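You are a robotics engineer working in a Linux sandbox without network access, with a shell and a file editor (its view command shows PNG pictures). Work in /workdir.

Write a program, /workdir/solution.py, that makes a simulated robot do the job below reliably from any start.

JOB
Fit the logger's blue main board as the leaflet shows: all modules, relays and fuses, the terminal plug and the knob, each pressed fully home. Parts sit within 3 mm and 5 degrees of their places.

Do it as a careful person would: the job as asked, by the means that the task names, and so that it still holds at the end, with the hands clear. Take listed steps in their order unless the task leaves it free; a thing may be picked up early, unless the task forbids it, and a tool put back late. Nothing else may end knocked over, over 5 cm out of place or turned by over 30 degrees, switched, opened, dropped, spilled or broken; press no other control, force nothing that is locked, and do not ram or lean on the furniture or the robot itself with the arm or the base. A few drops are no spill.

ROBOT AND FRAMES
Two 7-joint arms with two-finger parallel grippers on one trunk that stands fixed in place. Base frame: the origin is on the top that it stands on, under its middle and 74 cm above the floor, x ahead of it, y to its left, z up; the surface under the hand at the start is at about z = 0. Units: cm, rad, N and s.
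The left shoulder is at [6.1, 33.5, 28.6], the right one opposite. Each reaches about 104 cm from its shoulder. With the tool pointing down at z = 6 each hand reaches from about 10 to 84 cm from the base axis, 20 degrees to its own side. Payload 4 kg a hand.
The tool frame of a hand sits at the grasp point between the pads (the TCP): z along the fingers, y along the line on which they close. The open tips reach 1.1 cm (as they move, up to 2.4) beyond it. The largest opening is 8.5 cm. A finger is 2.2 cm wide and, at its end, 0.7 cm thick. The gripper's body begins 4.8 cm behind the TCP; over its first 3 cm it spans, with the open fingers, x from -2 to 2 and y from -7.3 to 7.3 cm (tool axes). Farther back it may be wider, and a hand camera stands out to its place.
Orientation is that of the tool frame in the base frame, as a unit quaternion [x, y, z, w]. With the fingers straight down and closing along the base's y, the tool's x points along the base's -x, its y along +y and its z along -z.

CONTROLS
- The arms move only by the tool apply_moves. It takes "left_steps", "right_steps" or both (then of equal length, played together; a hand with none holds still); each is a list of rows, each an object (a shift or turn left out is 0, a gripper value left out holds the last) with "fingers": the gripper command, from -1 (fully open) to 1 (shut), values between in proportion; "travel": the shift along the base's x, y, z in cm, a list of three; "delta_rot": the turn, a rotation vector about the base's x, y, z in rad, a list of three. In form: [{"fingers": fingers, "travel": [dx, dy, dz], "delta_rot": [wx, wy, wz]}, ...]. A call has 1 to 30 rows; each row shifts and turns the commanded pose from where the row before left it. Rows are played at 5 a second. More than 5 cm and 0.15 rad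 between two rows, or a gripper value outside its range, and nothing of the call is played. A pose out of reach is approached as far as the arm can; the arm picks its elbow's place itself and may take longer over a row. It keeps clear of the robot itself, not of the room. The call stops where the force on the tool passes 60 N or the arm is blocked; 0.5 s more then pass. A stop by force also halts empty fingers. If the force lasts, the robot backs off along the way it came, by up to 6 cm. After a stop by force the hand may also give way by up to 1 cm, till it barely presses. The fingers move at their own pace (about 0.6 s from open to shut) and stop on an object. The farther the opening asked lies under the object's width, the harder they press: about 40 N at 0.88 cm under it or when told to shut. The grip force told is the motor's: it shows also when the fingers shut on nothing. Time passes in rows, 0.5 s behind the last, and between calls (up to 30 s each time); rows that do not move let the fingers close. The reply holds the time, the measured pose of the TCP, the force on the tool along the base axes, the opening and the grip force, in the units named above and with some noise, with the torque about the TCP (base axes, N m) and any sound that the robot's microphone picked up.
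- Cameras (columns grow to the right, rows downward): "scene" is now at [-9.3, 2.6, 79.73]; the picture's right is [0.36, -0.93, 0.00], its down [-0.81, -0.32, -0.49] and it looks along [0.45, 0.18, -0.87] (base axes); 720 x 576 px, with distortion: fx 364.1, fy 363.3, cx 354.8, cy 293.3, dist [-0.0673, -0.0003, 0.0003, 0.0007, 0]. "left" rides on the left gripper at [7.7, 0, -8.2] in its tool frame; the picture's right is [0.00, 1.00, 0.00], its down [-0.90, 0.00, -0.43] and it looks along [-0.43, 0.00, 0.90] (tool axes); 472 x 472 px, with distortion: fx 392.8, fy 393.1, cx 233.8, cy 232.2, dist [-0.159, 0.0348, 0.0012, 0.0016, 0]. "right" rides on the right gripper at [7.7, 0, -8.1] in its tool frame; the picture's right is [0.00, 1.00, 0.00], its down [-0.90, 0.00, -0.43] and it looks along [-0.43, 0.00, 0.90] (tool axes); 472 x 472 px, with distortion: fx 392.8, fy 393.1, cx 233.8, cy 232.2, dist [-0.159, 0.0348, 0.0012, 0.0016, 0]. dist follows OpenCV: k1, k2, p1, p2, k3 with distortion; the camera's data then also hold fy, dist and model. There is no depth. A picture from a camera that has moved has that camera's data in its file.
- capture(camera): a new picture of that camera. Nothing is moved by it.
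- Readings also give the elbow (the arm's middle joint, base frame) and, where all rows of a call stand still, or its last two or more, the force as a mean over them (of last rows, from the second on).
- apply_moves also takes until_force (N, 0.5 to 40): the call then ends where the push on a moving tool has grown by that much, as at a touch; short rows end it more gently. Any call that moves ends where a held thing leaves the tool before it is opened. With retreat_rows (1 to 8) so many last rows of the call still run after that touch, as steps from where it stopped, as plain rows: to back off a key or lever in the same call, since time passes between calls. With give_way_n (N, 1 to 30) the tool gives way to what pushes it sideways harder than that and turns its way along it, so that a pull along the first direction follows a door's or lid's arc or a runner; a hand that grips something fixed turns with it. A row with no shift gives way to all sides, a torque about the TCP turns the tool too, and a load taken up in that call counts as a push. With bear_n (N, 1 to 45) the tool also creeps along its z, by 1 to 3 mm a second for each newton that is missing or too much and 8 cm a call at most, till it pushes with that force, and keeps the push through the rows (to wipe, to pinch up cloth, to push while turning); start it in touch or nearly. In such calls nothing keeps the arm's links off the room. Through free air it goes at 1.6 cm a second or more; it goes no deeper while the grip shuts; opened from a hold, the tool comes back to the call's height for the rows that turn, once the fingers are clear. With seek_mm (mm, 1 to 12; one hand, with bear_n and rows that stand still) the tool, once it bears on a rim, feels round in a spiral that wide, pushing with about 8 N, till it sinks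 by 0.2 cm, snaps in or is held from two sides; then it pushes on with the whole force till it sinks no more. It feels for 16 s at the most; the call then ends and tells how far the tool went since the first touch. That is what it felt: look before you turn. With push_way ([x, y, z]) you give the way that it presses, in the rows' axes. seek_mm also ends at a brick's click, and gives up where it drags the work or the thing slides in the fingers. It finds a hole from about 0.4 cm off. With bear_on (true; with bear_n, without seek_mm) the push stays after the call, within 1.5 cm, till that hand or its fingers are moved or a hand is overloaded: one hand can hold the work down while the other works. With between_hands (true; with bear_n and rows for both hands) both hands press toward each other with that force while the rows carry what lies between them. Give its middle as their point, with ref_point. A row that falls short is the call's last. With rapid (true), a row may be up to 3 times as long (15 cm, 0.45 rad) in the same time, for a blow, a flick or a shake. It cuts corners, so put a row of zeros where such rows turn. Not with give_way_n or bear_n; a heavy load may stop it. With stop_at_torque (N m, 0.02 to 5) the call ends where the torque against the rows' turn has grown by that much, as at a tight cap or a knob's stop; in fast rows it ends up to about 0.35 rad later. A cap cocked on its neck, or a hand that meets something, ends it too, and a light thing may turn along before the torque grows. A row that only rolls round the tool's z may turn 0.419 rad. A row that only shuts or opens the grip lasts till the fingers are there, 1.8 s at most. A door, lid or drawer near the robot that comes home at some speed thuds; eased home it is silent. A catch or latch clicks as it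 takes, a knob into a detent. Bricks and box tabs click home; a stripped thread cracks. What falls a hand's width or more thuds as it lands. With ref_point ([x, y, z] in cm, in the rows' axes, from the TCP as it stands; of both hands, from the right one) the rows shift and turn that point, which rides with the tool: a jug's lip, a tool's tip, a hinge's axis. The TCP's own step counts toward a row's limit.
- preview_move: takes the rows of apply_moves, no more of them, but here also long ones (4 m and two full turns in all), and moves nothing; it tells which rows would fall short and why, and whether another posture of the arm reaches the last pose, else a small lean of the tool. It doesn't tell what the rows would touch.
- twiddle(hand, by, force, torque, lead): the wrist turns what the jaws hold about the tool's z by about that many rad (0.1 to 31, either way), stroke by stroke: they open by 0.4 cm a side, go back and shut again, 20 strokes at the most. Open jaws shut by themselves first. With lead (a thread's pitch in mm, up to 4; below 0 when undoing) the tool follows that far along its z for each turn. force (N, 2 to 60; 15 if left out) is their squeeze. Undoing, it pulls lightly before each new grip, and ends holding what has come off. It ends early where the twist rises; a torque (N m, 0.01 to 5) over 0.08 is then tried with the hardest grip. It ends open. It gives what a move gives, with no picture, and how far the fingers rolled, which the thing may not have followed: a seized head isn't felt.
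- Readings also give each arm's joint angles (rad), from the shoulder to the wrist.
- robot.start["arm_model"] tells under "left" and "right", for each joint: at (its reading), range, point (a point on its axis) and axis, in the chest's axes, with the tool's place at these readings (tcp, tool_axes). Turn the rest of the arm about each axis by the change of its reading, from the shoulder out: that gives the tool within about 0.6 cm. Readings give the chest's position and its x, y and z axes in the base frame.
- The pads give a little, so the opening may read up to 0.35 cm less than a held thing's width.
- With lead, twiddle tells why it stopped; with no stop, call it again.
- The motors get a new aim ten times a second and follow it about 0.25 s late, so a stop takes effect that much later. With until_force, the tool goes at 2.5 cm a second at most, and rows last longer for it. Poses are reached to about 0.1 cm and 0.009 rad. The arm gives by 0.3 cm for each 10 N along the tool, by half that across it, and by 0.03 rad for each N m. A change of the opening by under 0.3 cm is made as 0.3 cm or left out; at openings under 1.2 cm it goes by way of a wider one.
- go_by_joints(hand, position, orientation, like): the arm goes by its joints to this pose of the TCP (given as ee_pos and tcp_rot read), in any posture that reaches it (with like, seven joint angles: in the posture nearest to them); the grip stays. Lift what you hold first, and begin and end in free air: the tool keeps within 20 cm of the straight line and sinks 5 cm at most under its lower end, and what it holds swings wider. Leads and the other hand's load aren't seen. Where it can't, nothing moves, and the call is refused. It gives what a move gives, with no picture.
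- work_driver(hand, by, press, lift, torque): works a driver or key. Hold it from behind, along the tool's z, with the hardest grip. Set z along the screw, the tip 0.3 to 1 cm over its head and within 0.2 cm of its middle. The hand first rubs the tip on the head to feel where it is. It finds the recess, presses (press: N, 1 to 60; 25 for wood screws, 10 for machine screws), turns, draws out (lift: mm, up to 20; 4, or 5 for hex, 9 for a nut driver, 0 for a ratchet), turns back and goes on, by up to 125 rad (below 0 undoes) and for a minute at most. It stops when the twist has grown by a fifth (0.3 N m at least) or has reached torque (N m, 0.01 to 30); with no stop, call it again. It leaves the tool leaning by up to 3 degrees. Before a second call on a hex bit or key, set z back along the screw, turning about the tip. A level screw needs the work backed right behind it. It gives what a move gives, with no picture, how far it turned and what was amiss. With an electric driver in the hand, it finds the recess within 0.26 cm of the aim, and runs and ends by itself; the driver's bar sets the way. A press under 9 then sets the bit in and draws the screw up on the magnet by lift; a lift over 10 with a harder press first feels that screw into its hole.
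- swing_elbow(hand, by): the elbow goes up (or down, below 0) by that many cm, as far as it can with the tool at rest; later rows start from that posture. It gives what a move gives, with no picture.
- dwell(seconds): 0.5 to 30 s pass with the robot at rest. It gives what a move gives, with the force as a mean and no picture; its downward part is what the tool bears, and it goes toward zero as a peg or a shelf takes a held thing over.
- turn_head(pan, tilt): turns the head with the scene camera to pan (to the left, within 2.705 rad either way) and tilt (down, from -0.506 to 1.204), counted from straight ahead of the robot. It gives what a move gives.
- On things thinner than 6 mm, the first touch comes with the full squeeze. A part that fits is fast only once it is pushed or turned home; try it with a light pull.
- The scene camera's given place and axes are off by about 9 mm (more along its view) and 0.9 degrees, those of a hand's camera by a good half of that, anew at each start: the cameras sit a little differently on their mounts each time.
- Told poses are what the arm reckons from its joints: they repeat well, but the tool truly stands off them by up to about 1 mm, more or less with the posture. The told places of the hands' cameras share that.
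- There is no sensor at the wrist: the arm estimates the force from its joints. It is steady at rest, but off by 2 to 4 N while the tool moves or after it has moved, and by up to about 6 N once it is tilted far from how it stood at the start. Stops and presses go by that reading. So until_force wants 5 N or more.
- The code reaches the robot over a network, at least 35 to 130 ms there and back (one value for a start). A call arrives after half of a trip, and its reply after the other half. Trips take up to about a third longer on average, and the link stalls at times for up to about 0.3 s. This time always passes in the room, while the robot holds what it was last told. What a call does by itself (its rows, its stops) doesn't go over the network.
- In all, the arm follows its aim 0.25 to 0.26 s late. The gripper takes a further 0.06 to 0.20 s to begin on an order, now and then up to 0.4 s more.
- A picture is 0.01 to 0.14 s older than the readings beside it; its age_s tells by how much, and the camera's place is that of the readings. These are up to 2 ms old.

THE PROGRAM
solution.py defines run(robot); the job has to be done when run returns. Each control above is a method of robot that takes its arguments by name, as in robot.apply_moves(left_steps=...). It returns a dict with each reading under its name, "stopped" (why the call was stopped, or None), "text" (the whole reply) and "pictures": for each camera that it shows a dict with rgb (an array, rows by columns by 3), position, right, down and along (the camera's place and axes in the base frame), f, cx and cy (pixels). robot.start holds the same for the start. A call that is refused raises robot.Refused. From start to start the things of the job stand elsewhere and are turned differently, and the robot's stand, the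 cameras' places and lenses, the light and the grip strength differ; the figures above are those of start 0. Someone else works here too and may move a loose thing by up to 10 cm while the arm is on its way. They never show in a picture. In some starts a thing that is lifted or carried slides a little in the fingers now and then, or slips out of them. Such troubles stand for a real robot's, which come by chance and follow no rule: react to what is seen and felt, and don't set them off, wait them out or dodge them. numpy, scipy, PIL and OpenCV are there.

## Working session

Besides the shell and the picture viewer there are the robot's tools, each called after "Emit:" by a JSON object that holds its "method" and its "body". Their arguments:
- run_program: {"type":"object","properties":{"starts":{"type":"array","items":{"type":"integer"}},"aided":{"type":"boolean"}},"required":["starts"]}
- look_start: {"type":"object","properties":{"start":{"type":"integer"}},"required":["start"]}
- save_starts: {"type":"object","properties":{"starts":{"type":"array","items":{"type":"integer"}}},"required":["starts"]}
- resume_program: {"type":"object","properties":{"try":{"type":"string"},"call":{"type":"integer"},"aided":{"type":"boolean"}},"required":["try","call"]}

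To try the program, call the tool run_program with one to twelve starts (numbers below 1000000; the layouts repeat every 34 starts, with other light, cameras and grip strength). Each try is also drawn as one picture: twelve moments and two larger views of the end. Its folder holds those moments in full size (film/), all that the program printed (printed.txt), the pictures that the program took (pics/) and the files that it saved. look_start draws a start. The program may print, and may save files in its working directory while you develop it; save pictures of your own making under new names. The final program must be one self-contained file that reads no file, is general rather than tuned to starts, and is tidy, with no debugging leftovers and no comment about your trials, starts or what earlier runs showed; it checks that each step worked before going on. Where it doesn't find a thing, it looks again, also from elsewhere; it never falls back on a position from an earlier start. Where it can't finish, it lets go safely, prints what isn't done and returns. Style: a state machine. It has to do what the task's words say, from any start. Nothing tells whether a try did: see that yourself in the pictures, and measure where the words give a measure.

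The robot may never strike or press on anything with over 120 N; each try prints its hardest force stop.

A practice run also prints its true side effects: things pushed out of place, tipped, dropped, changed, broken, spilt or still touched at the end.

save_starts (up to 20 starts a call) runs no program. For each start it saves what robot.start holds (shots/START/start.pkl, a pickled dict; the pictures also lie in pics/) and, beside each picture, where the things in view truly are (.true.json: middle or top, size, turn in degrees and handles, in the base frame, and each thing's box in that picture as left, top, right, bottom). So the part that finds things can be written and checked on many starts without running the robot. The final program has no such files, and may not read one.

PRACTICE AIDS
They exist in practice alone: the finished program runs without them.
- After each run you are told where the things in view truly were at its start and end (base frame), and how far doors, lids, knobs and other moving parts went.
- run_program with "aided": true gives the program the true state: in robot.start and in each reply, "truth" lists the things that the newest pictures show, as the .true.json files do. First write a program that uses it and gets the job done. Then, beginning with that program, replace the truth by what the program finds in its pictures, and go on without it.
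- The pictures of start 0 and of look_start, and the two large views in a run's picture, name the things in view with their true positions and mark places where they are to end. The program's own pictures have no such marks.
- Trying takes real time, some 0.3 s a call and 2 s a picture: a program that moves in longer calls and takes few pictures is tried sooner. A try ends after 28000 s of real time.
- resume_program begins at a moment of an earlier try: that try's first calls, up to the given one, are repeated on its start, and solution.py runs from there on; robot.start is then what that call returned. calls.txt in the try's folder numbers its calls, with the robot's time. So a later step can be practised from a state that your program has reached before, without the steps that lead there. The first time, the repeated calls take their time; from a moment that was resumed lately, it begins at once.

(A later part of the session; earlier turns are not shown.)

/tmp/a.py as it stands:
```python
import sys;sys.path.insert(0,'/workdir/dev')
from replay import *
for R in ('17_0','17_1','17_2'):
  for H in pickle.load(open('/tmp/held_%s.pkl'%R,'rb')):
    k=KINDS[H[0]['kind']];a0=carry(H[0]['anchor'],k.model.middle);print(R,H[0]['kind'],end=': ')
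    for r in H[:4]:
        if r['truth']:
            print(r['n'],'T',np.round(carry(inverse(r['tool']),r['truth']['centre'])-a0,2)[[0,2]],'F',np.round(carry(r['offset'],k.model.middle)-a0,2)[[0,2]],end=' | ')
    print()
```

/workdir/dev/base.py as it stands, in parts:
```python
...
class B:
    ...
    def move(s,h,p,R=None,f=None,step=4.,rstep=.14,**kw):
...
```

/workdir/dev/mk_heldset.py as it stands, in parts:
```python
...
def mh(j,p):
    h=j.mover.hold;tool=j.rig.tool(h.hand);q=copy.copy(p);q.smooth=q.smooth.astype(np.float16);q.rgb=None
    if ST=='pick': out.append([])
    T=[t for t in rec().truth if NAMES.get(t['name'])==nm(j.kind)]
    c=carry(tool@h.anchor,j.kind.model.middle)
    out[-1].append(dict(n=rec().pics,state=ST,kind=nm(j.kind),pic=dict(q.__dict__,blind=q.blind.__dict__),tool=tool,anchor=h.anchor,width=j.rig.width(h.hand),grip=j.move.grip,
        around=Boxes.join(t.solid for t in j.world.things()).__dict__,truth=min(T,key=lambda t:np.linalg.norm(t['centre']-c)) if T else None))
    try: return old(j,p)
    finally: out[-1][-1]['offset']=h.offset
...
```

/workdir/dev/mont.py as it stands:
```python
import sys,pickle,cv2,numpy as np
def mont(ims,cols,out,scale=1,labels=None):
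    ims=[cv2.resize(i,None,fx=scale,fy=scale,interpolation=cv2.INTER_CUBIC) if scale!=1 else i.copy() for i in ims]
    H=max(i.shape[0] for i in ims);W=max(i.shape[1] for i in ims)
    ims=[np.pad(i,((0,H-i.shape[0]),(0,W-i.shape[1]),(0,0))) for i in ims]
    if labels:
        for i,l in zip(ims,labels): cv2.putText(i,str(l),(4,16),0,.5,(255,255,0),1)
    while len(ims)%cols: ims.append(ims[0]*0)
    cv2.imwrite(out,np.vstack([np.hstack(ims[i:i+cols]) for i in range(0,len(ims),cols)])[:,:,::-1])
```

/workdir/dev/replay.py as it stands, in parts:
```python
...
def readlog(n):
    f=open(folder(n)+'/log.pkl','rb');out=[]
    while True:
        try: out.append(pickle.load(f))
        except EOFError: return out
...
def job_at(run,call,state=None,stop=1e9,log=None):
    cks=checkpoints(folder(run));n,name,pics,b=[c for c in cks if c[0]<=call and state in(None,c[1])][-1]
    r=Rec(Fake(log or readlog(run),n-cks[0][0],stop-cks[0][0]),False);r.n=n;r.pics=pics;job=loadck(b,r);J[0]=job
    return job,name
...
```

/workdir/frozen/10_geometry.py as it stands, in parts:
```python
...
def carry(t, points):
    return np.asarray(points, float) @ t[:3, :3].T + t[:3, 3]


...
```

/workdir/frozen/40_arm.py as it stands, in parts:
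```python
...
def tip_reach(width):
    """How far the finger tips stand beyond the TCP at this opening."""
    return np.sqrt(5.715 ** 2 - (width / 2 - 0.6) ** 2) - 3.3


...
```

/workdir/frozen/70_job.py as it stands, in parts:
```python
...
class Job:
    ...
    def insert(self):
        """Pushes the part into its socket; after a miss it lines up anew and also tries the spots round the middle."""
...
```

```bash
cd /workdir; grep -v '^   [+-] ' runs/017_start0/printed.txt | awk '/step 6 /{c=1} c>=1' | grep -v '^\[recover\|^\[find\|no place' | cut -c1-170 | head -150
```

```text
[inspect] step 6 #349 pic 349 t 670 real 389 (robot 270)
   sight_board [-0.01 -0.    0.05 -0.1  -0.24  0.28] sup 0.72 n 750
   sight_board [ 0.01 -0.03  0.02 -0.23 -0.27  0.09] sup 0.62 n 575
   measure red fuse (38.42 18.66 3.00 y-56.0 t101.6) g-4.1 q-0.82 s0.04 n11 sc-0.57 lead inf TRUE d[-25.74 -12.78   2.61] y-11 t88 pic 356
  !! SETBACK in inspect step 6 #356: it can't be made out
[inspect] step 6 #368 pic 368 t 704 real 408 (robot 283)
   measure red fuse (42.89 -19.49 0.28 y1.4 t3.8) g0.0 q-1.00 s0.08 n24 sc-0.75 lead inf TRUE d[-20.96 -51.76   1.02] y-11 t88 pic 381
  !! SETBACK in inspect step 6 #381: it can't be made out
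   board ('(44.23 -3.85 0.00 y-135.8 t0.0)', 'g318.6 q0.28 s0.27 n474 sc0.28', ' TRUE d[  3.33 -30.45   0.05] y-145 t0')
[inspect] step 6 #384 pic 384 t 739 real 426 (robot 295)
   measure red fuse (30.67 -6.93 0.03 y112.8 t83.5) g3.6 q-1.00 s0.27 n97 sc-0.75 lead inf pic 390
  !! SETBACK in inspect step 6 #390: it can't be made out
[inspect] step 6 #400 pic 400 t 773 real 446 (robot 306)
   measure red fuse (34.01 -0.17 4.68 y-4.3 t51.5) g-0.3 q-1.00 s0.21 n36 sc-0.75 lead inf pic 406
  !! SETBACK in inspect step 6 #406: it can't be made out
[inspect] step 6 #411 pic 411 t 794 real 458 (robot 314)
   measure red fuse (33.74 -12.66 2.57 y98.6 t120.2) g0.0 q-1.00 s0.15 n65 sc-0.75 lead inf TRUE d[-29.41 -45.46   1.89] y-11 t88 pic 420
  !! SETBACK in inspect step 6 #420: it can't be made out
   board None
[inspect] step 6 #427 pic 427 t 831 real 480 (robot 325)
   measure red fuse (31.05 -6.67 -0.28 y-99.2 t107.0) g2.9 q-0.43 s0.17 n61 sc-0.18 lead inf pic 435
  !! SETBACK in inspect step 6 #435: it can't be made out
   board None
[inspect] step 6 #441 pic 441 t 865 real 502 (robot 336)
   measure red fuse (41.62 -28.88 0.99 y-27.5 t67.8) g-0.5 q-1.00 s0.07 n21 sc-0.75 lead inf TRUE d[-21.39 -61.57   1.15] y-11 t88 pic 448
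  !! SETBACK in inspect step 6 #448: it can't be made out
[inspect] step 6 #459 pic 459 t 900 real 520 (robot 348)
   measure red fuse (43.34 -21.79 2.63 y-19.8 t22.6) g0.0 q-1.00 s0.07 n16 sc-0.75 lead inf TRUE d[-20.13 -54.25   3.31] y-11 t88 pic 468
  !! SETBACK in inspect step 6 #468: it can't be made out
   board None
[inspect] step 6 #492 pic 492 t 965 real 551 (robot 370)
   sight_board [-0.01 -0.01 -0.   -0.05 -0.25  0.07] sup 0.74 n 1066
   sight_board [-0.06 -0.07 -0.01 -0.61 -0.15  0.15] sup 0.28 n 210
   measure red fuse (35.60 28.52 -17.46 y-42.5 t87.6) g-0.9 q-0.63 s0.68 n56 sc-0.38 lead inf TRUE d[-27.99  -4.7  -17.62] y-11 t88 pic 498
  !! SETBACK in inspect step 6 #498: it can't be made out
[inspect] step 6 #505 pic 505 t 992 real 566 (robot 380)
   measure red fuse (64.08 33.26 0.18 y-10.7 t88.3) g16.6 q0.95 s0.83 n276 sc0.89 lead inf TRUE d[0.1  0.02 0.01] y-11 t88 pic 510
   settle table (64.08 33.26 0.18 y-10.8 t88.4)  TRUE d[0.1  0.02 0.01] y-11 t88
[plan] step 6 #510 pic 510 t 1000 real 571 (robot 383)
   plan left w1.90 33h>55l board (44.99 35.95 2.10 y34.6 t0.0) cost 8.0
[pick] step 6 #511 pic 511 t 1000 real 572 (robot 384)
   confirm True (64.06 33.25 0.20 y-10.7 t88.4)  TRUE d[0.09 0.02 0.03] y-11 t88 pic 518
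     #522 shut w 1.92 F [2.7, 0.0, -0.6]
   held [ 0.23  0.14 -0.07 -1.5   1.21  1.78] sup 0.81 n 108 pic 524
[carry] step 6 #524 pic 524 t 1024 real 580 (robot 391)
[line_up] step 6 #529 pic 524 t 1035 real 585 (robot 396)
   held [ 0.02 -0.01  0.06 -0.51 -0.15  0.74] sup 0.98 n 139 pic 530
   sight_board [ 0.    0.11  0.1  -0.58 -0.05  0.32] sup 0.65 n 617
     #531 rel [ 0.01 -0.    1.41  0.22 -0.17  0.1 ] F [0.7, 3.1, 1.6] w 1.92 10N
   held [ 0.09 -0.    0.01 -0.33 -0.02  0.48] sup 0.87 n 125 pic 532
   sight_board [ 0.    0.11  0.03 -0.09 -0.04  0.21] sup 0.53 n 361
     #533 rel [-0.04 -0.08  0.94 -0.02 -0.18  0.16] F [0.8, 2.2, 1.1] w 1.92 7N
[insert] step 6 #533 pic 532 t 1038 real 588 (robot 399)
     #534 apply_moves STOP stopped in row 13 (left hand): FORCE
     #534 rel [ 0.07  0.06  0.66 -0.4  -0.21  0.24] F [-0.1, 3.8, 1.7] w 1.92 20N
   rim
[line_up] step 6 #534 pic 532 t 1042 real 591 (robot 402)
     #535 rel [-0.03 -0.14  1.67  0.14 -0.27  0.09] F [0.7, 1.6, -0.4] w 1.92 
   held [-0.06 -0.02 -0.05  0.24  0.08 -0.35] sup 0.91 n 118 pic 536
   sight_board [-0.03  0.1   0.04  0.13 -0.27  0.28] sup 0.58 n 385
     #537 rel [-0.01 -0.05  1.35 -0.2   0.06  0.07] F [0.5, 1.1, 0.6] w 1.92 10N
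   held [-0.05 -0.08 -0.05  0.26  0.23 -0.39] sup 0.97 n 127 pic 538
   sight_board [-0.    0.08  0.03  0.08  0.    0.33] sup 0.57 n 361
     #539 rel [-0.02 -0.1   0.85 -0.11 -0.16 -0.1 ] F [1.4, 1.7, 0.5] w 1.92 7N
[insert] step 6 #539 pic 538 t 1044 real 595 (robot 405)
     #540 apply_moves STOP stopped in row 18 (left hand): FORCE
     #540 heard snap
     #540 rel [ 0.07 -0.09  0.07 -0.73 -0.2  -0.13] F [0.9, 0.9, 3.5] w 1.92 20N
[verify] step 6 #542 pic 538 t 1052 real 600 (robot 410)
   sight_board [ 0.08  0.15 -0.03 -0.16 -0.26  0.14] sup 0.64 n 851
   height 6 0.00 0.00 g6.1 q0.72 s0.77 n93 sc0.74 | 0.00 g6.1 q0.72 s0.77 n93 sc0.74 | 0.28 g5.0 q0.58 s0.40 n55 sc0.49 pic 546
[next_step] step 6 #546 pic 546 t 1057 real 603 (robot 412)
[inspect] step 7 #546 pic 546 t 1057 real 603 (robot 412)
   measure blue fuse (49.82 40.52 0.13 y105.5 t85.4) g16.9 q0.96 s0.72 n251 sc0.84 lead inf TRUE d[ 0.03 -0.03  0.01] y107 t88 pic 553
   settle table (49.79 40.51 0.19 y106.3 t88.4)  TRUE d[-0.   -0.02  0.01] y107 t88
[plan] step 7 #553 pic 553 t 1068 real 607 (robot 416)
   plan left w1.90 28l>60h board (41.69 33.68 2.10 y34.6 t0.0) cost 7.9
[pick] step 7 #554 pic 554 t 1068 real 608 (robot 417)
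   confirm True (49.85 40.52 0.19 y107.4 t88.4)  TRUE d[0.05 0.   0.01] y107 t88 pic 559
     #563 shut w 1.92 F [1.0, 1.2, 2.5]
   held [-0.03  0.02  0.01 -0.06  1.5   0.04] sup 0.70 n 57 pic 565
[carry] step 7 #565 pic 565 t 1087 real 616 (robot 423)
[line_up] step 7 #570 pic 565 t 1102 real 624 (robot 431)
   held [-0.11 -0.1  -0.06  0.01  1.38  0.17] sup 0.75 n 62 pic 571
   sight_board [-0.04  0.04  0.    0.01 -0.23  0.22] sup 0.70 n 842
     #572 rel [ 0.03 -0.01  1.39  0.21 -0.16  0.07] F [1.0, 2.2, 0.7] w 1.92 10N
   held [-0.11  0.04 -0.07 -0.11  1.85  0.07] sup 0.65 n 53 pic 573
   sight_board [-0.02  0.03  0.01 -0.06 -0.13  0.16] sup 0.67 n 924
     #574 rel [ 0.06 -0.02  0.98 -0.09  0.05 -0.01] F [0.4, 2.1, 0.2] w 1.92 7N
[insert] step 7 #574 pic 573 t 1106 real 628 (robot 434)
     #575 apply_moves STOP stopped in row 13 (left hand): FORCE
     #575 rel [-0.01  0.    0.72 -0.36  0.02 -0.06] F [-0.8, 2.2, 1.6] w 1.92 20N
   rim
[line_up] step 7 #575 pic 573 t 1109 real 631 (robot 437)
     #576 rel [ 0.04  0.01  1.63  0.17 -0.1   0.02] F [0.9, 1.8, 0.1] w 1.92 
   held [ 0.01 -0.07  0.    0.04 -1.82  0.07] sup 0.67 n 57 pic 577
   sight_board [-0.01  0.05 -0.01  0.   -0.13  0.39] sup 0.68 n 927
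     #578 rel [ 0.03 -0.05  1.31 -0.16 -0.22  0.2 ] F [2.1, 2.8, -0.3] w 1.92 10N
   held [ 0.2   0.    0.36 -0.07 23.48  0.07] sup 1.00 n 60 pic 579
   sight_board [-0.02 -0.03 -0.01 -0.1  -0.16  0.26] sup 0.67 n 912
     #580 rel [ 0.03  0.01  0.86  0.25 -0.18  0.16] F [1.0, 1.6, 0.0] w 1.92 7N
[insert] step 7 #580 pic 579 t 1114 real 636 (robot 441)
     #581 apply_moves STOP stopped in row 18 (left hand): FORCE
     #581 rel [ 0.04  0.06 -0.1  -0.1  -0.28  0.03] F [0.8, 2.0, 3.5] w 1.92 20N
   held [ 0.02  0.   -0.01 -0.01 -0.01  0.02] sup 0.78 n 47 pic 582
     #583 rel [ 0.02 -0.28 -0.4  -1.17 -0.15 -0.36] F [2.8, -1.6, 23.4] w 1.92 28N
   held [ 0.05 -0.    0.04 -0.1  -0.52  0.15] sup 0.79 n 64 pic 584
     #585 rel [ 0.02  0.1  -0.47  0.55  0.16 -0.28] F [0.6, 2.9, 0.7] w 1.92 
[verify] step 7 #587 pic 584 t 1125 real 645 (robot 451)
   sight_board [-0.04  0.01  0.07 -0.35 -0.06  0.19] sup 0.68 n 529
   height 7 None -0.28 g-4.9 q-0.86 s0.47 n45 sc-0.61 | 0.00 g-4.7 q-0.77 s0.39 n47 sc-0.52 | 0.70 g-4.9 q-0.79 s0.32 n51 sc-0.54 pic 593
   sight_board [ 0.06  0.05  0.04 -0.43 -0.04  0.18] sup 0.61 n 718
   height 7 None 0.01 g-3.3 q-0.74 s0.49 n59 sc-0.49 | 0.20 g-4.0 q-0.77 s0.23 n28 sc-0.52 | 0.39 g-3.7 q-0.75 s0.31 n42 sc-0.50 pic 596
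  !! SETBACK in verify step 7 #596: the part is not home
[inspect] step 7 #597 pic 597 t 1139 real 653 (robot 456)
   sight_board [-0.    0.03  0.03 -0.22 -0.23  0.29] sup 0.79 n 952
   sight_board [-0.06  0.02  0.04 -0.25 -0.02  0.19] sup 0.70 n 634
   measure blue fuse (38.98 36.77 0.05 y60.9 t68.1) g13.4 q0.93 s0.82 n274 sc0.88 lead inf TRUE d[ 0.09  0.03 -0.19] y61 t69 pic 602
   settle propped (38.98 36.77 0.05 y60.9 t68.1)  TRUE d[ 0.09  0.03 -0.19] y61 t69
[plan] step 7 #602 pic 602 t 1148 real 658 (robot 459)
   plan left w1.90 31l>40h board (41.69 33.68 2.10 y-145.4 t0.0) cost 7.5
[pick] step 7 #603 pic 603 t 1148 real 659 (robot 460)
   confirm True (38.91 36.75 0.10 y60.8 t68.4)  TRUE d[ 0.02  0.01 -0.15] y61 t69 pic 607
     #611 shut w 1.92 F [0.3, 1.2, 1.1]
   held [ 0.01 -0.03 -0.02  0.03  3.23 -0.1 ] sup 0.69 n 59 pic 613
[carry] step 7 #613 pic 613 t 1164 real 665 (robot 466)
[line_up] step 7 #617 pic 613 t 1176 real 672 (robot 472)
   held [ 0.33 -0.02 -0.64  0.19 10.02 -0.3 ] sup 0.86 n 79 pic 618
   sight_board [ 0.03  0.08  0.07 -0.04 -0.03  0.11] sup 0.82 n 191
     #619 rel [ 0.04 -0.03  1.41  0.08 -0.03  0.03] F [2.4, 1.7, 0.3] w 1.92 10N
   held [ 0.02 -0.    0.01 -0.12 -0.01  0.19] sup 0.69 n 65 pic 620
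   sight_board [-0.01  0.1   0.07  0.08  0.04  0.24] sup 0.79 n 243
     #621 apply_moves STOP stopped in row 1 (left hand): FORCE
     #621 rel [ 0.05 -0.04  1.39 -0.13 -0.11 -0.22] F [2.5, 1.4, -0.2] w 1.92 7N
[insert] step 7 #621 pic 620 t 1181 real 676 (robot 476)
     #622 apply_moves STOP stopped in row 10 (left hand): FORCE
     #622 rel [ 0.    0.02  1.34 -0.34 -0.19 -0.09] F [2.3, 0.6, -0.5] w 1.92 20N
     #623 rel [ 0.08  0.11  0.93  0.19  0.05 -0.21] F [2.6, -1.0, -0.7] w 1.92 
     #624 rel [ 0.15  0.1   0.92  0.24  0.2  -0.24] F [4.4, -1.1, -0.3] w 1.92 
     #625 apply_moves STOP stopped in row 12 (left hand): FORCE
     #625 rel [ 0.22  0.12  0.77 -0.43 -0.02 -0.24] F [2.0, -1.9, -0.6] w 1.92 20N
     #626 rel [ 0.18  0.11  0.88  0.14 -0.03  0.08] F [3.0, -1.8, 0.9] w 1.92 
     #627 rel [-0.18  0.09  0.91  0.2  -0.15  0.01] F [2.0, -3.0, 0.9] w 1.92 
     #628 apply_moves STOP stopped in row 12 (left hand): FORCE
     #628 rel [-0.25  0.12  0.75 -0.13 -0.05  0.03] F [2.9, -1.8, 0.9] w 1.92 20N
     #629 rel [-0.2   0.09  0.88 -0.02 -0.02 -0.08] F [4.4, -2.0, -0.1] w 1.92 
     #630 rel [ 0.16  0.11  0.85 -0.12 -0.07 -0.07] F [2.9, 0.3, 0.2] w 1.92 
     #631 apply_moves STOP stopped in row 12 (left hand): FORCE
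     #631 rel [ 0.11  0.27  0.75 -0.29  0.03  0.12] F [2.2, 0.2, 0.6] w 1.92 20N
     #632 rel [ 0.1   0.16  0.82  0.2  -0.09  0.26] F [2.1, 0.3, -0.9] w 1.92 
```

```bash
cd /workdir; grep -v '^   [+-] ' runs/017_start2/printed.txt | awk '/step 6 /{c=1} c>=1' | grep -v '^\[recover\|^\[find\|no place' | cut -c1-170 | head -70; grep -v '^   [+-] ' runs/017_start1/printed.txt | awk '/step 6 /{c=1} c>=1' | grep -v '^\[recover\|^\[find\|no place' | cut -c1-170 | head -30
```

```text
[inspect] step 6 #396 pic 396 t 746 real 470 (robot 320)
   measure red fuse (16.34 6.01 0.15 y117.7 t87.6) g16.0 q0.92 s0.74 n243 sc0.83 lead inf TRUE d[-0.12  0.05 -0.01] y117 t88 pic 403
   settle table (16.34 6.01 0.18 y117.5 t88.4)  TRUE d[-0.12  0.05  0.01] y117 t88
[plan] step 6 #403 pic 403 t 757 real 474 (robot 324)
   plan left w1.90 43l>45h board (13.03 -0.98 2.11 y-91.2 t0.0) cost 6.5
[pick] step 6 #404 pic 404 t 757 real 476 (robot 325)
   confirm True (16.38 6.03 0.12 y118.2 t88.4)  TRUE d[-0.08  0.08 -0.05] y117 t88 pic 410
     #414 shut w 1.92 F [-0.7, 2.0, 0.5]
   held [ 0.08  0.02 -0.45 -1.02  0.19  1.6 ] sup 0.84 n 57 pic 416
[carry] step 6 #416 pic 416 t 778 real 483 (robot 331)
[line_up] step 6 #419 pic 416 t 789 real 489 (robot 337)
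   held [-0.01  0.07  0.   -0.1   0.25  0.31] sup 0.91 n 62 pic 420
   sight_board [ 0.03 -0.01  0.06 -0.03 -0.04 -0.21] sup 0.81 n 176
     #421 rel [ 0.03  0.04  1.31 -0.11 -0.21  0.01] F [-0.8, 2.3, -0.3] w 1.92 10N
   held [ 0.    0.07 -0.06 -0.04 -1.67  0.24] sup 0.82 n 56 pic 422
   sight_board [ 0.03  0.02  0.03 -0.   -0.06  0.03] sup 0.84 n 87
     #423 apply_moves STOP stopped in row 1 (left hand): FORCE
     #423 rel [ 0.01  0.09  1.22  0.91 -0.08 -0.3 ] F [-0.7, 0.6, 0.6] w 1.92 7N
[insert] step 6 #423 pic 422 t 793 real 492 (robot 340)
     #424 apply_moves STOP stopped in row 11 (left hand): FORCE
     #424 rel [-0.01  0.12  1.2   0.41 -0.25 -0.36] F [-1.3, 2.0, 0.6] w 1.92 20N
[line_up] step 6 #424 pic 422 t 796 real 494 (robot 342)
     #425 rel [-0.03  0.06  1.82  0.92 -0.1  -0.04] F [-2.6, 1.4, -1.0] w 1.92 
   held [-0.06  0.06 -0.    0.02 -0.98  0.12] sup 0.62 n 42 pic 426
   sight_board [ 0.05  0.02  0.   -0.   -0.05 -0.01] sup 0.85 n 100
     #427 rel [ 0.06  0.02  1.44 -0.29  0.05  0.18] F [-1.5, 2.0, 0.0] w 1.92 10N
   held [-0.03  0.06 -0.02  0.01 -0.85  0.14] sup 0.69 n 46 pic 428
   sight_board [ 0.03  0.03  0.03 -0.03 -0.05  0.01] sup 0.78 n 87
     #429 rel [ 0.05 -0.01  1.16 -0.49 -0.12  0.08] F [-1.6, 3.3, 6.4] w 1.92 7N
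[insert] step 6 #429 pic 428 t 799 real 497 (robot 345)
     #430 apply_moves STOP stopped in row 19 (left hand): FORCE
     #430 rel [ 0.14  0.01  0.37 -1.   -0.11 -0.17] F [-1.1, 1.0, 2.2] w 1.87 20N
   held [ 0.39  0.02  0.01 -0.01 11.86  0.03] sup 0.95 n 70 pic 431
   rim
     #432 rel [  0.06  -0.53   0.82 -12.96  -0.15   0.03] F [-1.2, 1.6, 0.0] w 1.87 
     #433 rel [ 0.24  0.01  0.86 -0.36 -0.25  0.1 ] F [-1.1, 1.4, -0.7] w 1.87 
     #434 apply_moves STOP stopped in row 13 (left hand): FORCE
     #434 rel [ 0.27 -0.03  0.48 -0.36 -0.17 -0.04] F [-1.3, 2.3, 1.2] w 1.85 20N
     #435 rel [ 0.27 -0.01  0.91 -0.36 -0.25  0.1 ] F [-1.1, 0.8, -0.5] w 1.85 
     #436 rel [-0.21  0.05  0.92 -0.36 -0.25  0.1 ] F [-0.4, 1.8, -1.2] w 1.85 
     #437 apply_moves STOP stopped in row 16 (left hand): FORCE
     #437 rel [-0.25  0.14  0.09 -0.36 -0.38 -0.33] F [1.7, 2.1, 1.3] w 1.85 20N
   held [ 0.03 -0.04  0.02  0.1  -0.54 -0.27] sup 0.85 n 62 pic 438
     #439 apply_moves STOP stopped in row 14 (left hand): FORCE
     #439 rel [-0.19  0.1   0.06  0.07 -0.4  -0.38] F [2.1, 1.5, 2.3] w 1.85 28N
   held [ 0.02 -0.05  0.02  0.07 -0.47 -0.24] sup 0.89 n 65 pic 440
[verify] step 6 #442 pic 440 t 820 real 512 (robot 360)
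   sight_board [ 0.02  0.01 -0.03 -0.53 -0.05 -0.08] sup 0.60 n 349
   height 6 None -0.03 g-2.7 q-0.38 s0.47 n48 sc-0.13 | 0.60 g-3.3 q-0.42 s0.35 n50 sc-0.17 | 0.61 g-3.3 q-0.42 s0.35 n51 sc-0.17 pic 447
   sight_board [-0.02  0.04 -0.07 -0.17  0.01 -0.13] sup 0.70 n 379
   height 6 None 0.09 g-3.2 q-1.00 s0.50 n61 sc-0.75 | 0.09 g-3.2 q-1.00 s0.48 n58 sc-0.75 | 0.65 g-3.2 q-0.98 s0.35 n50 sc-0.73 pic 452
  !! SETBACK in verify step 6 #452: the part is not home
   board None
[inspect] step 6 #454 pic 454 t 839 real 521 (robot 367)
   sight_board [-0.    0.03  0.01 -0.16 -0.09 -0.1 ] sup 0.75 n 756
   sight_board [ 0.02 -0.02 -0.01 -0.63  0.09 -0.11] sup 0.58 n 535
   measure red fuse (11.34 -0.75 1.35 y-93.2 t124.7) g7.5 q0.60 s0.60 n234 sc0.60 lead inf TRUE d[ 0.46 -0.    0.21] y-93 t55 pic 459
   settle propped (11.34 -0.75 1.35 y-93.2 t124.7)  TRUE d[ 0.46 -0.    0.21] y-93 t55
[plan] step 6 #459 pic 459 t 847 real 527 (robot 370)
   plan right w1.90 15h>52h table (34.00 6.05 0.19 y180.0 t88.4) cost 6.5
[pick] step 6 #460 pic 460 t 847 real 552 (robot 371)
   confirm False (11.34 -0.75 1.35 y-93.2 t124.7)  TRUE d[ 0.46 -0.    0.21] y-93 t55 pic 466
[inspect] step 6 #466 pic 466 t 886 real 561 (robot 380)
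   sight_board [ 0.11 -0.04  0.09 -0.06 -0.25 -0.05] sup 0.77 n 416
   sight_board [-0.02 -0.05  0.06 -0.43  0.03 -0.08] sup 0.52 n 199
   measure red fuse (11.32 -0.77 1.35 y-93.4 t125.2) g7.5 q0.56 s0.60 n191 sc0.58 lead inf TRUE d[ 0.45 -0.01  0.21] y-93 t55 pic 473
   settle propped (11.32 -0.77 1.35 y-93.4 t125.2)  TRUE d[ 0.45 -0.01  0.21] y-93 t55
[plan] step 6 #473 pic 473 t 898 real 568 (robot 385)
   plan left w1.90 15h>52h table (24.67 19.67 0.19 y-45.0 t88.4) cost 6.3
[pick] step 6 #474 pic 474 t 898 real 578 (robot 386)
[inspect] step 6 #486 pic 486 t 962 real 585 (robot 374)
   measure red fuse (47.97 31.05 0.13 y105.1 t87.4) g14.5 q0.94 s0.89 n300 sc0.91 lead inf TRUE d[ 0.08 -0.   -0.02] y105 t88 pic 493
   settle table (47.96 31.04 0.17 y105.2 t88.4)  TRUE d[ 0.08 -0.01 -0.  ] y105 t88
[plan] step 6 #493 pic 493 t 974 real 591 (robot 379)
   plan left w1.90 23l>65h stand (29.56 26.42 0.56 y-90.5 t0.0) cost 7.8
[pick] step 6 #494 pic 494 t 974 real 593 (robot 379)
   confirm True (47.99 30.99 0.16 y105.4 t88.4)  TRUE d[ 0.11 -0.06 -0.02] y105 t88 pic 502
     #506 shut w 1.92 F [-1.9, -2.5, 1.4]
   held [ 0.6   0.05 -0.44  0.41 29.27 -0.32] sup 0.72 n 64 pic 508
[carry] step 6 #508 pic 508 t 1002 real 605 (robot 389)
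[line_up] step 6 #512 pic 508 t 1014 real 611 (robot 395)
   held [-0.17  0.    0.17  0.    6.42  0.01] sup 0.90 n 76 pic 513
   sight_stand False (27.73 26.44 -0.00 y94.8 t0.0) sup 0.27
  !! SETBACK in line_up step 6 #513: the stand is not where it was
[finish] step 6 #528 pic 528 t 1016 real 630 (robot 406)
     #530 apply_moves STOP stopped in row 5 (left hand): FORCE
SUMMARY calls 536 pics 528 t 1042 real 637 (robot 413) fitted 6 setbacks 2:carry:ped out of the fingers; 2:pick: their way to the part; 2:insert:not go into its socket; 2
```

```bash
cd /workdir; grep -l seek runs/*/calls.txt; grep -h -i seek runs/*/calls.txt | cut -c1-200 | head; grep -h -i -B1 -A2 'seek\|spiral\|felt' runs/01[0-6]*/printed.txt | cut -c1-250 | head -60
```

```text
     #123 apply_moves STOP stopped in row 3 (left hand): it sank and bears again, or is held from two sides; the commanded pose is now the measured one
     #123 rel [ 0.07 -0.73 -0.16  0.29  0.13 -0.41] F [0.5, 0.2, -1.4] w 2.41 {'bear_n': np.float64(19.957945873003972), 'seek_mm': 3, 'push_way': [0.0, 0.0, -1.0]}
[press] step 0 #125 pic 118 t 277 real 139 (robot 91)
     #126 shut w 0.00 F [-0.6, -0.3, -3.0]
```

```bash
cd /workdir; export OMP_NUM_THREADS=1 OPENBLAS_NUM_THREADS=1; python3 - <<'E'
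import sys;sys.path.insert(0,'/workdir/dev')
from replay import *
ims=[];lab=[]
for R,ns in (('17_0',[524,530,565,573]),('17_1',[437,442,508,513]),('17_2',[416,420,422,431])):
    log=readlog(R)
    for n in ns:
        name,kw,o=log[n];ims.append(np.clip(o['pictures'][kw['camera']]['rgb']*1.15,0,255).astype(np.uint8)[120:400,96:376]);lab.append('%s %d'%(R,n))
mont(ims,4,'viz/a.png',1.2,lab)
E
```

```text
(no output)
```

View /workdir/viz/a.png

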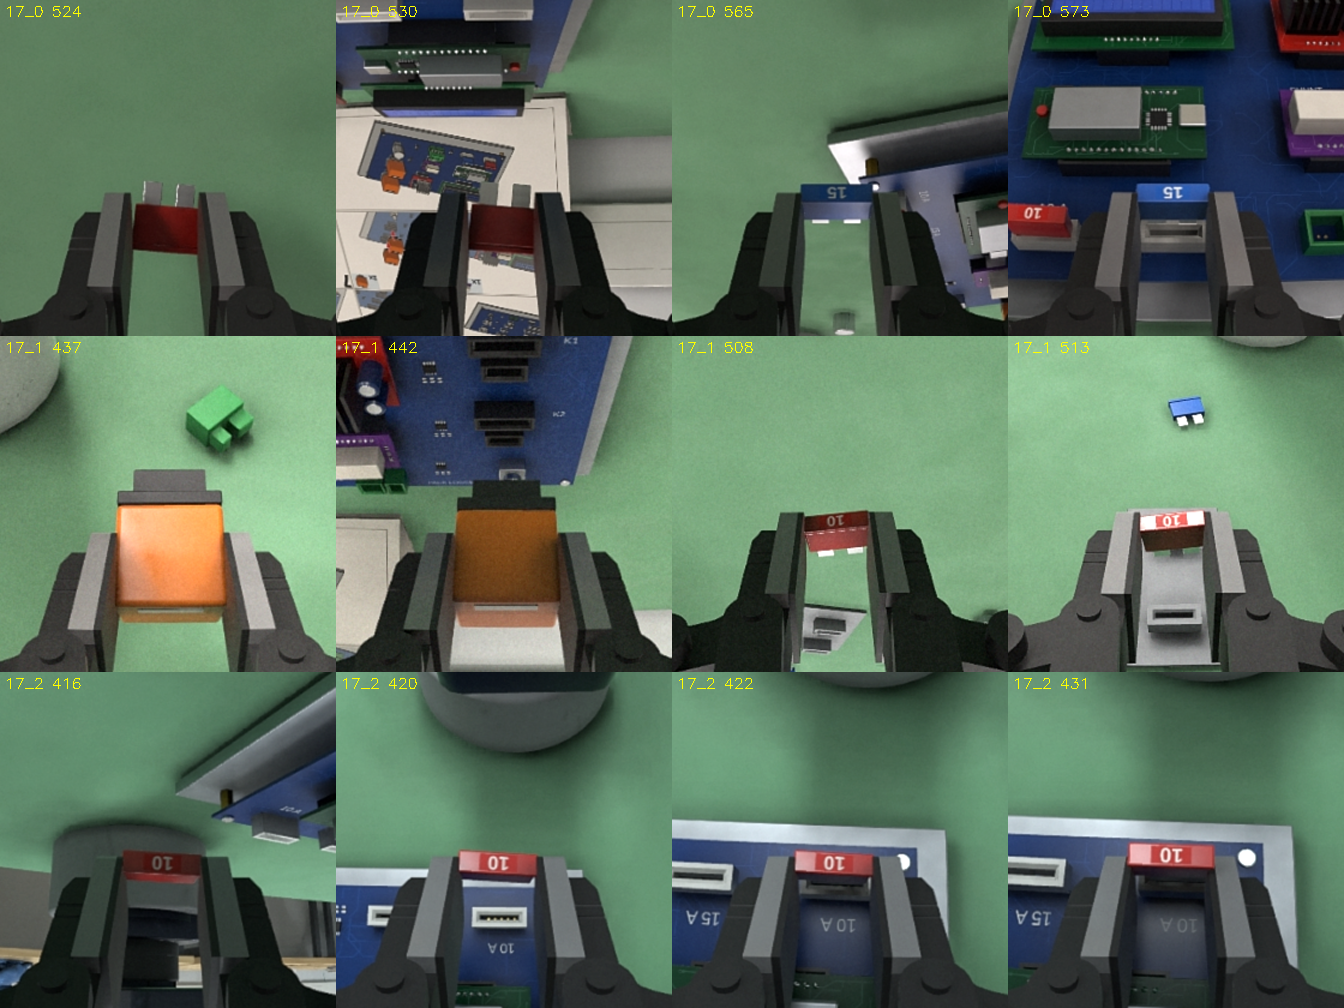

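```bash
cd /workdir; export OMP_NUM_THREADS=1 OPENBLAS_NUM_THREADS=1; cat dev/sub.py; sed -i "s/    out\[-1\].append(dict/    if not out: out.append([])\n    out[-1].append(dict/" dev/mk_heldset.py; SRC=/workdir/frozen timeout 550 python3 dev/mk_heldset.py 17_1; python3 /tmp/a.py
```

```text
def sub(f,a,b):
    f='/workdir/'+f;s=open(f).read();assert s.count(a)==1,(f,a,s.count(a));open(f,'w').write(s.replace(a,b))
17_1 10
17_0 display: 96 T [ 0.07 -0.14] F [-0.03 -0.  ] | 100 T [ 0.03 -0.12] F [-0.1  -0.03] | 102 T [-0.02 -0.14] F [-0.09 -0.05] | 
17_0 controller: 127 T [-0.   -0.07] F [-0.07  0.03] | 130 T [-0.08 -0.09] F [-0.18 -0.  ] | 132 T [-0.06 -0.08] F [-0.21  0.  ] | 
17_0 driver: 159 T [-0.02 -0.11] F [ 0.03 -0.01] | 161 T [-0.06 -0.16] F [-0.02 -0.08] | 163 T [-0.04 -0.14] F [ 0.   -0.08] | 167 T [-0.04 -0.09] F [ 0.01 -0.11] | 
17_0 shunt: 197 T [-0.11 -0.06] F [-0.06  0.1 ] | 199 T [-0.1  -0.07] F [-0.07  0.05] | 
17_0 shunt: 225 T [ 0.05 -0.09] F [-0.05  0.06] | 228 T [-0.1 -0.1] F [-0.17  0.03] | 230 T [-0.06 -0.14] F [-0.13 -0.02] | 234 T [-0.05 -0.07] F [-0.1  -0.11] | 
17_0 relay: 265 T [0.03 0.03] F [-0.03  0.03] | 269 T [0.04 0.  ] F [ 0.14 -0.07] | 271 T [ 0.12 -0.02] F [0.11 0.03] | 
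17_0 relay: 300 T [ 0.02 -0.25] F [-0.03 -0.09] | 305 T [-0.02 -0.23] F [-0.14 -0.03] | 
17_0 relay: 331 T [-0.09 -0.07] F [-0.04 -0.08] | 334 T [-0.03 -0.1 ] F [-0.1  -0.02] | 336 T [-0.06 -0.08] F [-0.1   0.01] | 
17_0 red fuse: 524 T [ 0.16 -0.  ] F [ 0.23 -0.07] | 530 T [ 0.26 -0.05] F [ 0.25 -0.01] | 532 T [0.26 0.02] F [ 0.32 -0.06] | 536 T [ 0.2  -0.11] F [ 0.19 -0.01] | 
17_0 blue fuse: 565 T [-0.07 -0.01] F [-0.03  0.01] | 571 T [-0.1  -0.01] F [-0.11 -0.06] | 573 T [-0.11 -0.02] F [-0.11 -0.07] | 577 T [-0.06  0.  ] F [-0.17  0.03] | 
17_0 blue fuse: 613 T [-0.05 -0.12] F [ 0.01 -0.02] | 618 T [-0.1  -0.12] F [ 0.33 -0.64] | 620 T [-0.13 -0.17] F [ 0.35 -0.63] | 
17_1 display: 107 T [-0.05 -0.18] F [-0.13  0.03] | 109 T [-0.05 -0.14] F [-0.11  0.03] | 
17_1 controller: 190 T [-0.05 -0.11] F [0.02 0.13] | 193 T [-0.03 -0.06] F [-0.02  0.1 ] | 195 T [-0.04 -0.13] F [0.02 0.08] | 
17_1 driver: 222 T [-0.05 -0.12] F [ 0.01 -0.02] | 
17_1 driver: 268 T [-0.13 -0.16] F [-0.    0.05] | 270 T [-0.11 -0.11] F [0.01 0.02] | 
17_1 driver: 297 T [-0.12 -0.22] F [0.4  0.17] | 302 T [-0.03 -0.19] F [0.31 0.18] | 304 T [-0.06 -0.09] F [ 0.28 -0.28] | 308 T [-0.07 -0.23] F [ 0.26 -0.32] | 
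17_1 driver: 370 T [-0.08 -0.09] F [0.02 0.01] | 372 T [-0.15  0.33] F [-0.03  0.4 ] | 374 T [-0.08  0.34] F [0.03 0.39] | 
17_1 shunt: 402 T [-0.08 -0.1 ] F [-0.02  0.05] | 406 T [-0.14  0.21] F [-0.11  0.34] | 408 T [-0.09  0.17] F [-0.03  0.27] | 
17_1 relay: 437 T [0.01 0.06] F [0.01 0.02] | 442 T [-0.43  0.44] F [-0.5   0.54] | 444 T [-0.45  0.36] F [-0.54  0.56] | 
17_1 relay: 470 T [-0.01 -0.18] F [ 0.01 -0.11] | 475 T [-0.01 -0.27] F [ 0.05 -0.07] | 477 T [ 0.02 -0.25] F [ 0.06 -0.09] | 
17_1 red fuse: 508 T [-0.35 -0.02] F [ 0.6  -0.44] | 513 T [-0.27 -0.08] F [ 0.43 -0.28] | 
17_2 display: 106 T [ 0.04 -0.04] F [-0.02  0.05] | 108 T [ 0.03 -0.11] F [0.   0.03] | 110 T [ 0.1  -0.08] F [0.01 0.03] | 153 T [0.03 0.15] F [-0.06  0.26] | 
17_2 driver: 180 T [ 0.   -0.13] F [ 0.04 -0.02] | 182 T [ 0.02 -0.06] F [ 0.02 -0.03] | 184 T [ 0.11 -0.09] F [ 0.05 -0.02] | 
17_2 shunt: 213 T [-0.04 -0.09] F [-0.08  0.03] | 217 T [ 0.04 -0.11] F [-0.18  0.09] | 219 T [ 0.04 -0.1 ] F [-0.06 -0.04] | 
17_2 relay: 246 T [-0.06 -0.26] F [-0.   -0.12] | 251 T [-0.08 -0.28] F [-0.34  0.21] | 253 T [-0.06 -0.29] F [-0.39  0.21] | 
17_2 relay: 293 T [-0.03 -0.04] F [-0.12  0.21] | 297 T [ 0.05 -0.09] F [-0.05 -0.05] | 299 T [ 0.01 -0.08] F [0.19 0.13] | 303 T [ 0.07 -0.07] F [-0.22 -0.03] | 
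17_2 relay: 384 T [-0.03 -0.01] F [ 0.12 -0.12] | 386 T [-0.05 -0.07] F [ 0.16 -0.14] | 388 T [-0.09 -0.02] F [ 0.17 -0.18] | 
17_2 red fuse: 416 T [-0.18 -0.11] F [ 0.08 -0.45] | 420 T [-0.26 -0.03] F [ 0.07 -0.45] | 422 T [-0.23 -0.15] F [ 0.08 -0.51] | 426 T [-0.28 -0.17] F [ 0.02 -0.45] | 
17_2 red fuse: 498 T [-0.06 -0.06] F [-0.03  0.07] | 503 T [-0.04 -0.09] F [-0.3   1.39] | 505 T [-0.05 -0.12] F [-0.29  1.39] | 508 T [ 0.02 -0.09] F [-0.28  1.33] | 
17_2 red fuse: 550 T [ 0.2  -0.01] F [0.28 0.81] | 555 T [0.09 0.06] F [0.34 0.79] | 557 T [ 0.06 -0.  ] F [0.3  0.84] | 560 T [0.05 0.03] F [0.31 0.85] | 
```

```bash
cd /workdir; export OMP_NUM_THREADS=1 OPENBLAS_NUM_THREADS=1; cat > /tmp/b.py <<'E'
import sys;sys.path.insert(0,'/workdir/dev')
from replay import *
for R,a,b,h,nme in (('17_1',502,508,'left','red blade'),('17_2',410,416,'left','red blade'),('17_0',518,524,'left','red blade'),('17_0',559,565,'left','blue blade')):
    log=readlog(R)
    for n in range(a,b+1):
        name,kw,o=log[n]
        t=[t for t in o.get('truth',[]) if nme in t['name']]
        print(R,n,name,o.get(h+'_ee_pos'),o.get(h+'_width'),o.get(h+'_contact_force'),t and {k:v for k,v in t[0].items() if k!='name'},'pics' if o.get('pictures') else '')
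    print(np.round(Rotation.from_quat(o[h+'_tcp_rot']).as_matrix(),2).T.tolist())
E
python3 /tmp/b.py
```

```text
17_1 502 capture None None None {'centre': [48.8, 31.3, 0.2], 'size': [1.9, 0.5, 1.9], 'yaw': 105.0, 'tilt': 88, 'foot_top_z': [-0.1, 0.5]} pics
17_1 503 apply_moves [49.81, 31.48, 8.21] 2.96 [-1.7, -0.1, 0.4] {'centre': [48.8, 31.3, 0.2], 'size': [1.9, 0.5, 1.9], 'yaw': 105.0, 'tilt': 88, 'foot_top_z': [-0.1, 0.5]} 
17_1 504 apply_moves [49.8, 31.49, 4.21] 2.92 [-1.1, 0.3, 2.3] {'centre': [48.8, 31.3, 0.2], 'size': [1.9, 0.5, 1.9], 'yaw': 105.0, 'tilt': 88, 'foot_top_z': [-0.1, 0.5]} 
17_1 505 apply_moves [49.8, 31.49, 2.77] 2.92 [-1.9, -2.4, 1.2] {'centre': [48.8, 31.3, 0.2], 'size': [1.9, 0.5, 1.9], 'yaw': 105.0, 'tilt': 88, 'foot_top_z': [-0.1, 0.5]} 
17_1 506 apply_moves [49.8, 31.49, 2.76] 1.92 [-1.9, -2.5, 1.4] {'centre': [48.7, 31.1, 0.4], 'size': [1.9, 0.5, 1.9], 'yaw': 110.0, 'tilt': 88, 'foot_top_z': [0.0, 0.7]} 
17_1 507 apply_moves [49.78, 31.5, 8.32] 1.92 [-2.3, 0.3, -1.6] {'centre': [48.7, 31.1, 5.9], 'size': [1.9, 0.5, 1.9], 'yaw': 110.0, 'tilt': 88, 'foot_top_z': [5.6, 6.3]} 
17_1 508 capture None None None {'centre': [48.6, 31.1, 5.9], 'size': [1.9, 0.5, 1.9], 'yaw': 110.0, 'tilt': 88, 'foot_top_z': [5.6, 6.3]} picsTraceback (most recent call last):
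  File "/tmp/b.py", line 9, in <module>
    print(np.round(Rotation.from_quat(o[h+'_tcp_rot']).as_matrix(),2).T.tolist())
                                      ~^^^^^^^^^^^^^^
KeyError: 'left_tcp_rot'
```

```bash
cd /workdir; export OMP_NUM_THREADS=1 OPENBLAS_NUM_THREADS=1; cat > /tmp/b.py <<'E'
import sys;sys.path.insert(0,'/workdir/dev')
from replay import *
for R,a,b,h,nme in (('17_1',505,507,'left','red blade'),('17_2',413,415,'left','red blade'),('17_0',521,523,'left','red blade'),('17_0',562,564,'left','blue blade')):
    log=readlog(R)
    for n in range(a,b+1):
        name,kw,o=log[n]
        t=[t for t in o.get('truth',[]) if nme in t['name']]
        print(R,n,name,o.get(h+'_ee_pos'),o.get(h+'_width'),o.get(h+'_contact_force'),t and {k:v for k,v in t[0].items() if k!='name'},'pics' if o.get('pictures') else '')
    print(np.round(Rotation.from_quat(o[h+'_tcp_rot']).as_matrix(),2).T.tolist())
    job,name=job_at(R,a,'pick',log=log)
    g=job.move.grip;print('grip',np.round(g[:3],2).tolist())
    for s in (-1.1,1.1): print('  pad corner in part frame',carry(g,(s,0,tip_reach(1.9))))
E
SRC=/workdir/frozen python3 /tmp/b.py
```

```text
17_1 505 apply_moves [49.8, 31.49, 2.77] 2.92 [-1.9, -2.4, 1.2] {'centre': [48.8, 31.3, 0.2], 'size': [1.9, 0.5, 1.9], 'yaw': 105.0, 'tilt': 88, 'foot_top_z': [-0.1, 0.5]} 
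17_1 506 apply_moves [49.8, 31.49, 2.76] 1.92 [-1.9, -2.5, 1.4] {'centre': [48.7, 31.1, 0.4], 'size': [1.9, 0.5, 1.9], 'yaw': 110.0, 'tilt': 88, 'foot_top_z': [0.0, 0.7]} 
17_1 507 apply_moves [49.78, 31.5, 8.32] 1.92 [-2.3, 0.3, -1.6] {'centre': [48.7, 31.1, 5.9], 'size': [1.9, 0.5, 1.9], 'yaw': 110.0, 'tilt': 88, 'foot_top_z': [5.6, 6.3]} 
[[0.89, 0.24, -0.4], [0.26, -0.96, -0.0], [-0.38, -0.1, -0.92]]
grip [[0.0, -1.0, 0.0, 0.0], [-0.42, 0.0, -0.91, 2.53], [0.91, 0.0, -0.42, 1.96]]
  pad corner in part frame [ 0.    0.81 -0.06]
  pad corner in part frame [ 0.   -0.12  1.94]
17_2 413 apply_moves [18.6, 7.14, 2.53] 2.89 [-0.3, 1.1, 0.4] {'centre': [17.3, 6.4, 0.2], 'size': [1.9, 0.5, 1.9], 'yaw': 117.0, 'tilt': 88, 'foot_top_z': [-0.1, 0.5]} 
17_2 414 apply_moves [18.58, 7.2, 2.54] 1.92 [-0.7, 2.0, 0.5] {'centre': [17.1, 6.5, 0.4], 'size': [1.9, 0.5, 1.9], 'yaw': 114.0, 'tilt': 88, 'foot_top_z': [0.0, 0.7]} 
17_2 415 apply_moves [18.52, 7.22, 8.09] 1.92 [-0.4, 1.8, 0.0] {'centre': [17.0, 6.5, 5.9], 'size': [1.9, 0.5, 1.9], 'yaw': 114.0, 'tilt': 88, 'foot_top_z': [5.6, 6.3]} 
[[0.64, 0.34, -0.69], [0.47, -0.88, 0.0], [-0.6, -0.33, -0.73]]
grip [[0.0, -1.0, 0.0, 0.0], [-0.71, 0.0, -0.71, 2.34], [0.71, 0.0, -0.71, 2.55]]
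  pad corner in part frame [0.   1.42 0.07]
  pad corner in part frame [ 0.   -0.14  1.63]
17_0 521 apply_moves [63.7, 31.12, 2.68] 2.85 [2.7, 0.0, -0.5] {'centre': [63.8, 32.3, 0.2], 'size': [1.9, 0.5, 1.9], 'yaw': -11.0, 'tilt': 88, 'foot_top_z': [-0.1, 0.5]} 
17_0 522 apply_moves [63.71, 31.12, 2.7] 1.92 [2.7, 0.0, -0.6] {'centre': [64.0, 32.4, 0.4], 'size': [1.9, 0.5, 1.9], 'yaw': -16.0, 'tilt': 88, 'foot_top_z': [0.0, 0.7]} 
17_0 523 apply_moves [63.64, 31.1, 8.18] 1.92 [1.6, 0.6, -2.7] {'centre': [64.0, 32.4, 5.8], 'size': [1.9, 0.5, 1.9], 'yaw': -16.0, 'tilt': 88, 'foot_top_z': [5.5, 6.2]} 
[[0.16, 0.82, 0.55], [0.98, -0.19, 0.0], [0.1, 0.54, -0.83]]
grip [[0.0, 1.0, 0.0, 0.0], [0.57, 0.0, -0.82, 2.45], [-0.82, 0.0, -0.57, 2.26]]
  pad corner in part frame [ 0.   -0.15  1.78]
  pad corner in part frame [ 0.    1.11 -0.02]
17_0 562 apply_moves [51.68, 41.14, 2.7] 2.85 [0.7, 1.2, 2.2] {'centre': [50.7, 40.8, 0.2], 'size': [1.9, 0.5, 1.9], 'yaw': 107.0, 'tilt': 88, 'foot_top_z': [-0.1, 0.5]} 
17_0 563 apply_moves [51.69, 41.14, 2.72] 1.92 [1.0, 1.2, 2.5] {'centre': [50.7, 40.8, 0.2], 'size': [1.9, 0.5, 1.9], 'yaw': 107.0, 'tilt': 88, 'foot_top_z': [-0.1, 0.5]} 
17_0 564 apply_moves [51.72, 41.09, 8.26] 1.92 [1.0, 1.0, -0.1] {'centre': [50.7, 40.8, 5.8], 'size': [1.9, 0.5, 1.9], 'yaw': 107.0, 'tilt': 88, 'foot_top_z': [5.5, 6.1]} 
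[[0.84, 0.26, -0.48], [0.3, -0.95, 0.0], [-0.45, -0.14, -0.88]]
grip [[0.0, -1.0, 0.0, 0.0], [-0.5, 0.0, -0.87, 2.48], [0.87, 0.0, -0.5, 2.01]]
  pad corner in part frame [ 0.    0.95 -0.14]
  pad corner in part frame [ 0.   -0.15  1.76]
```

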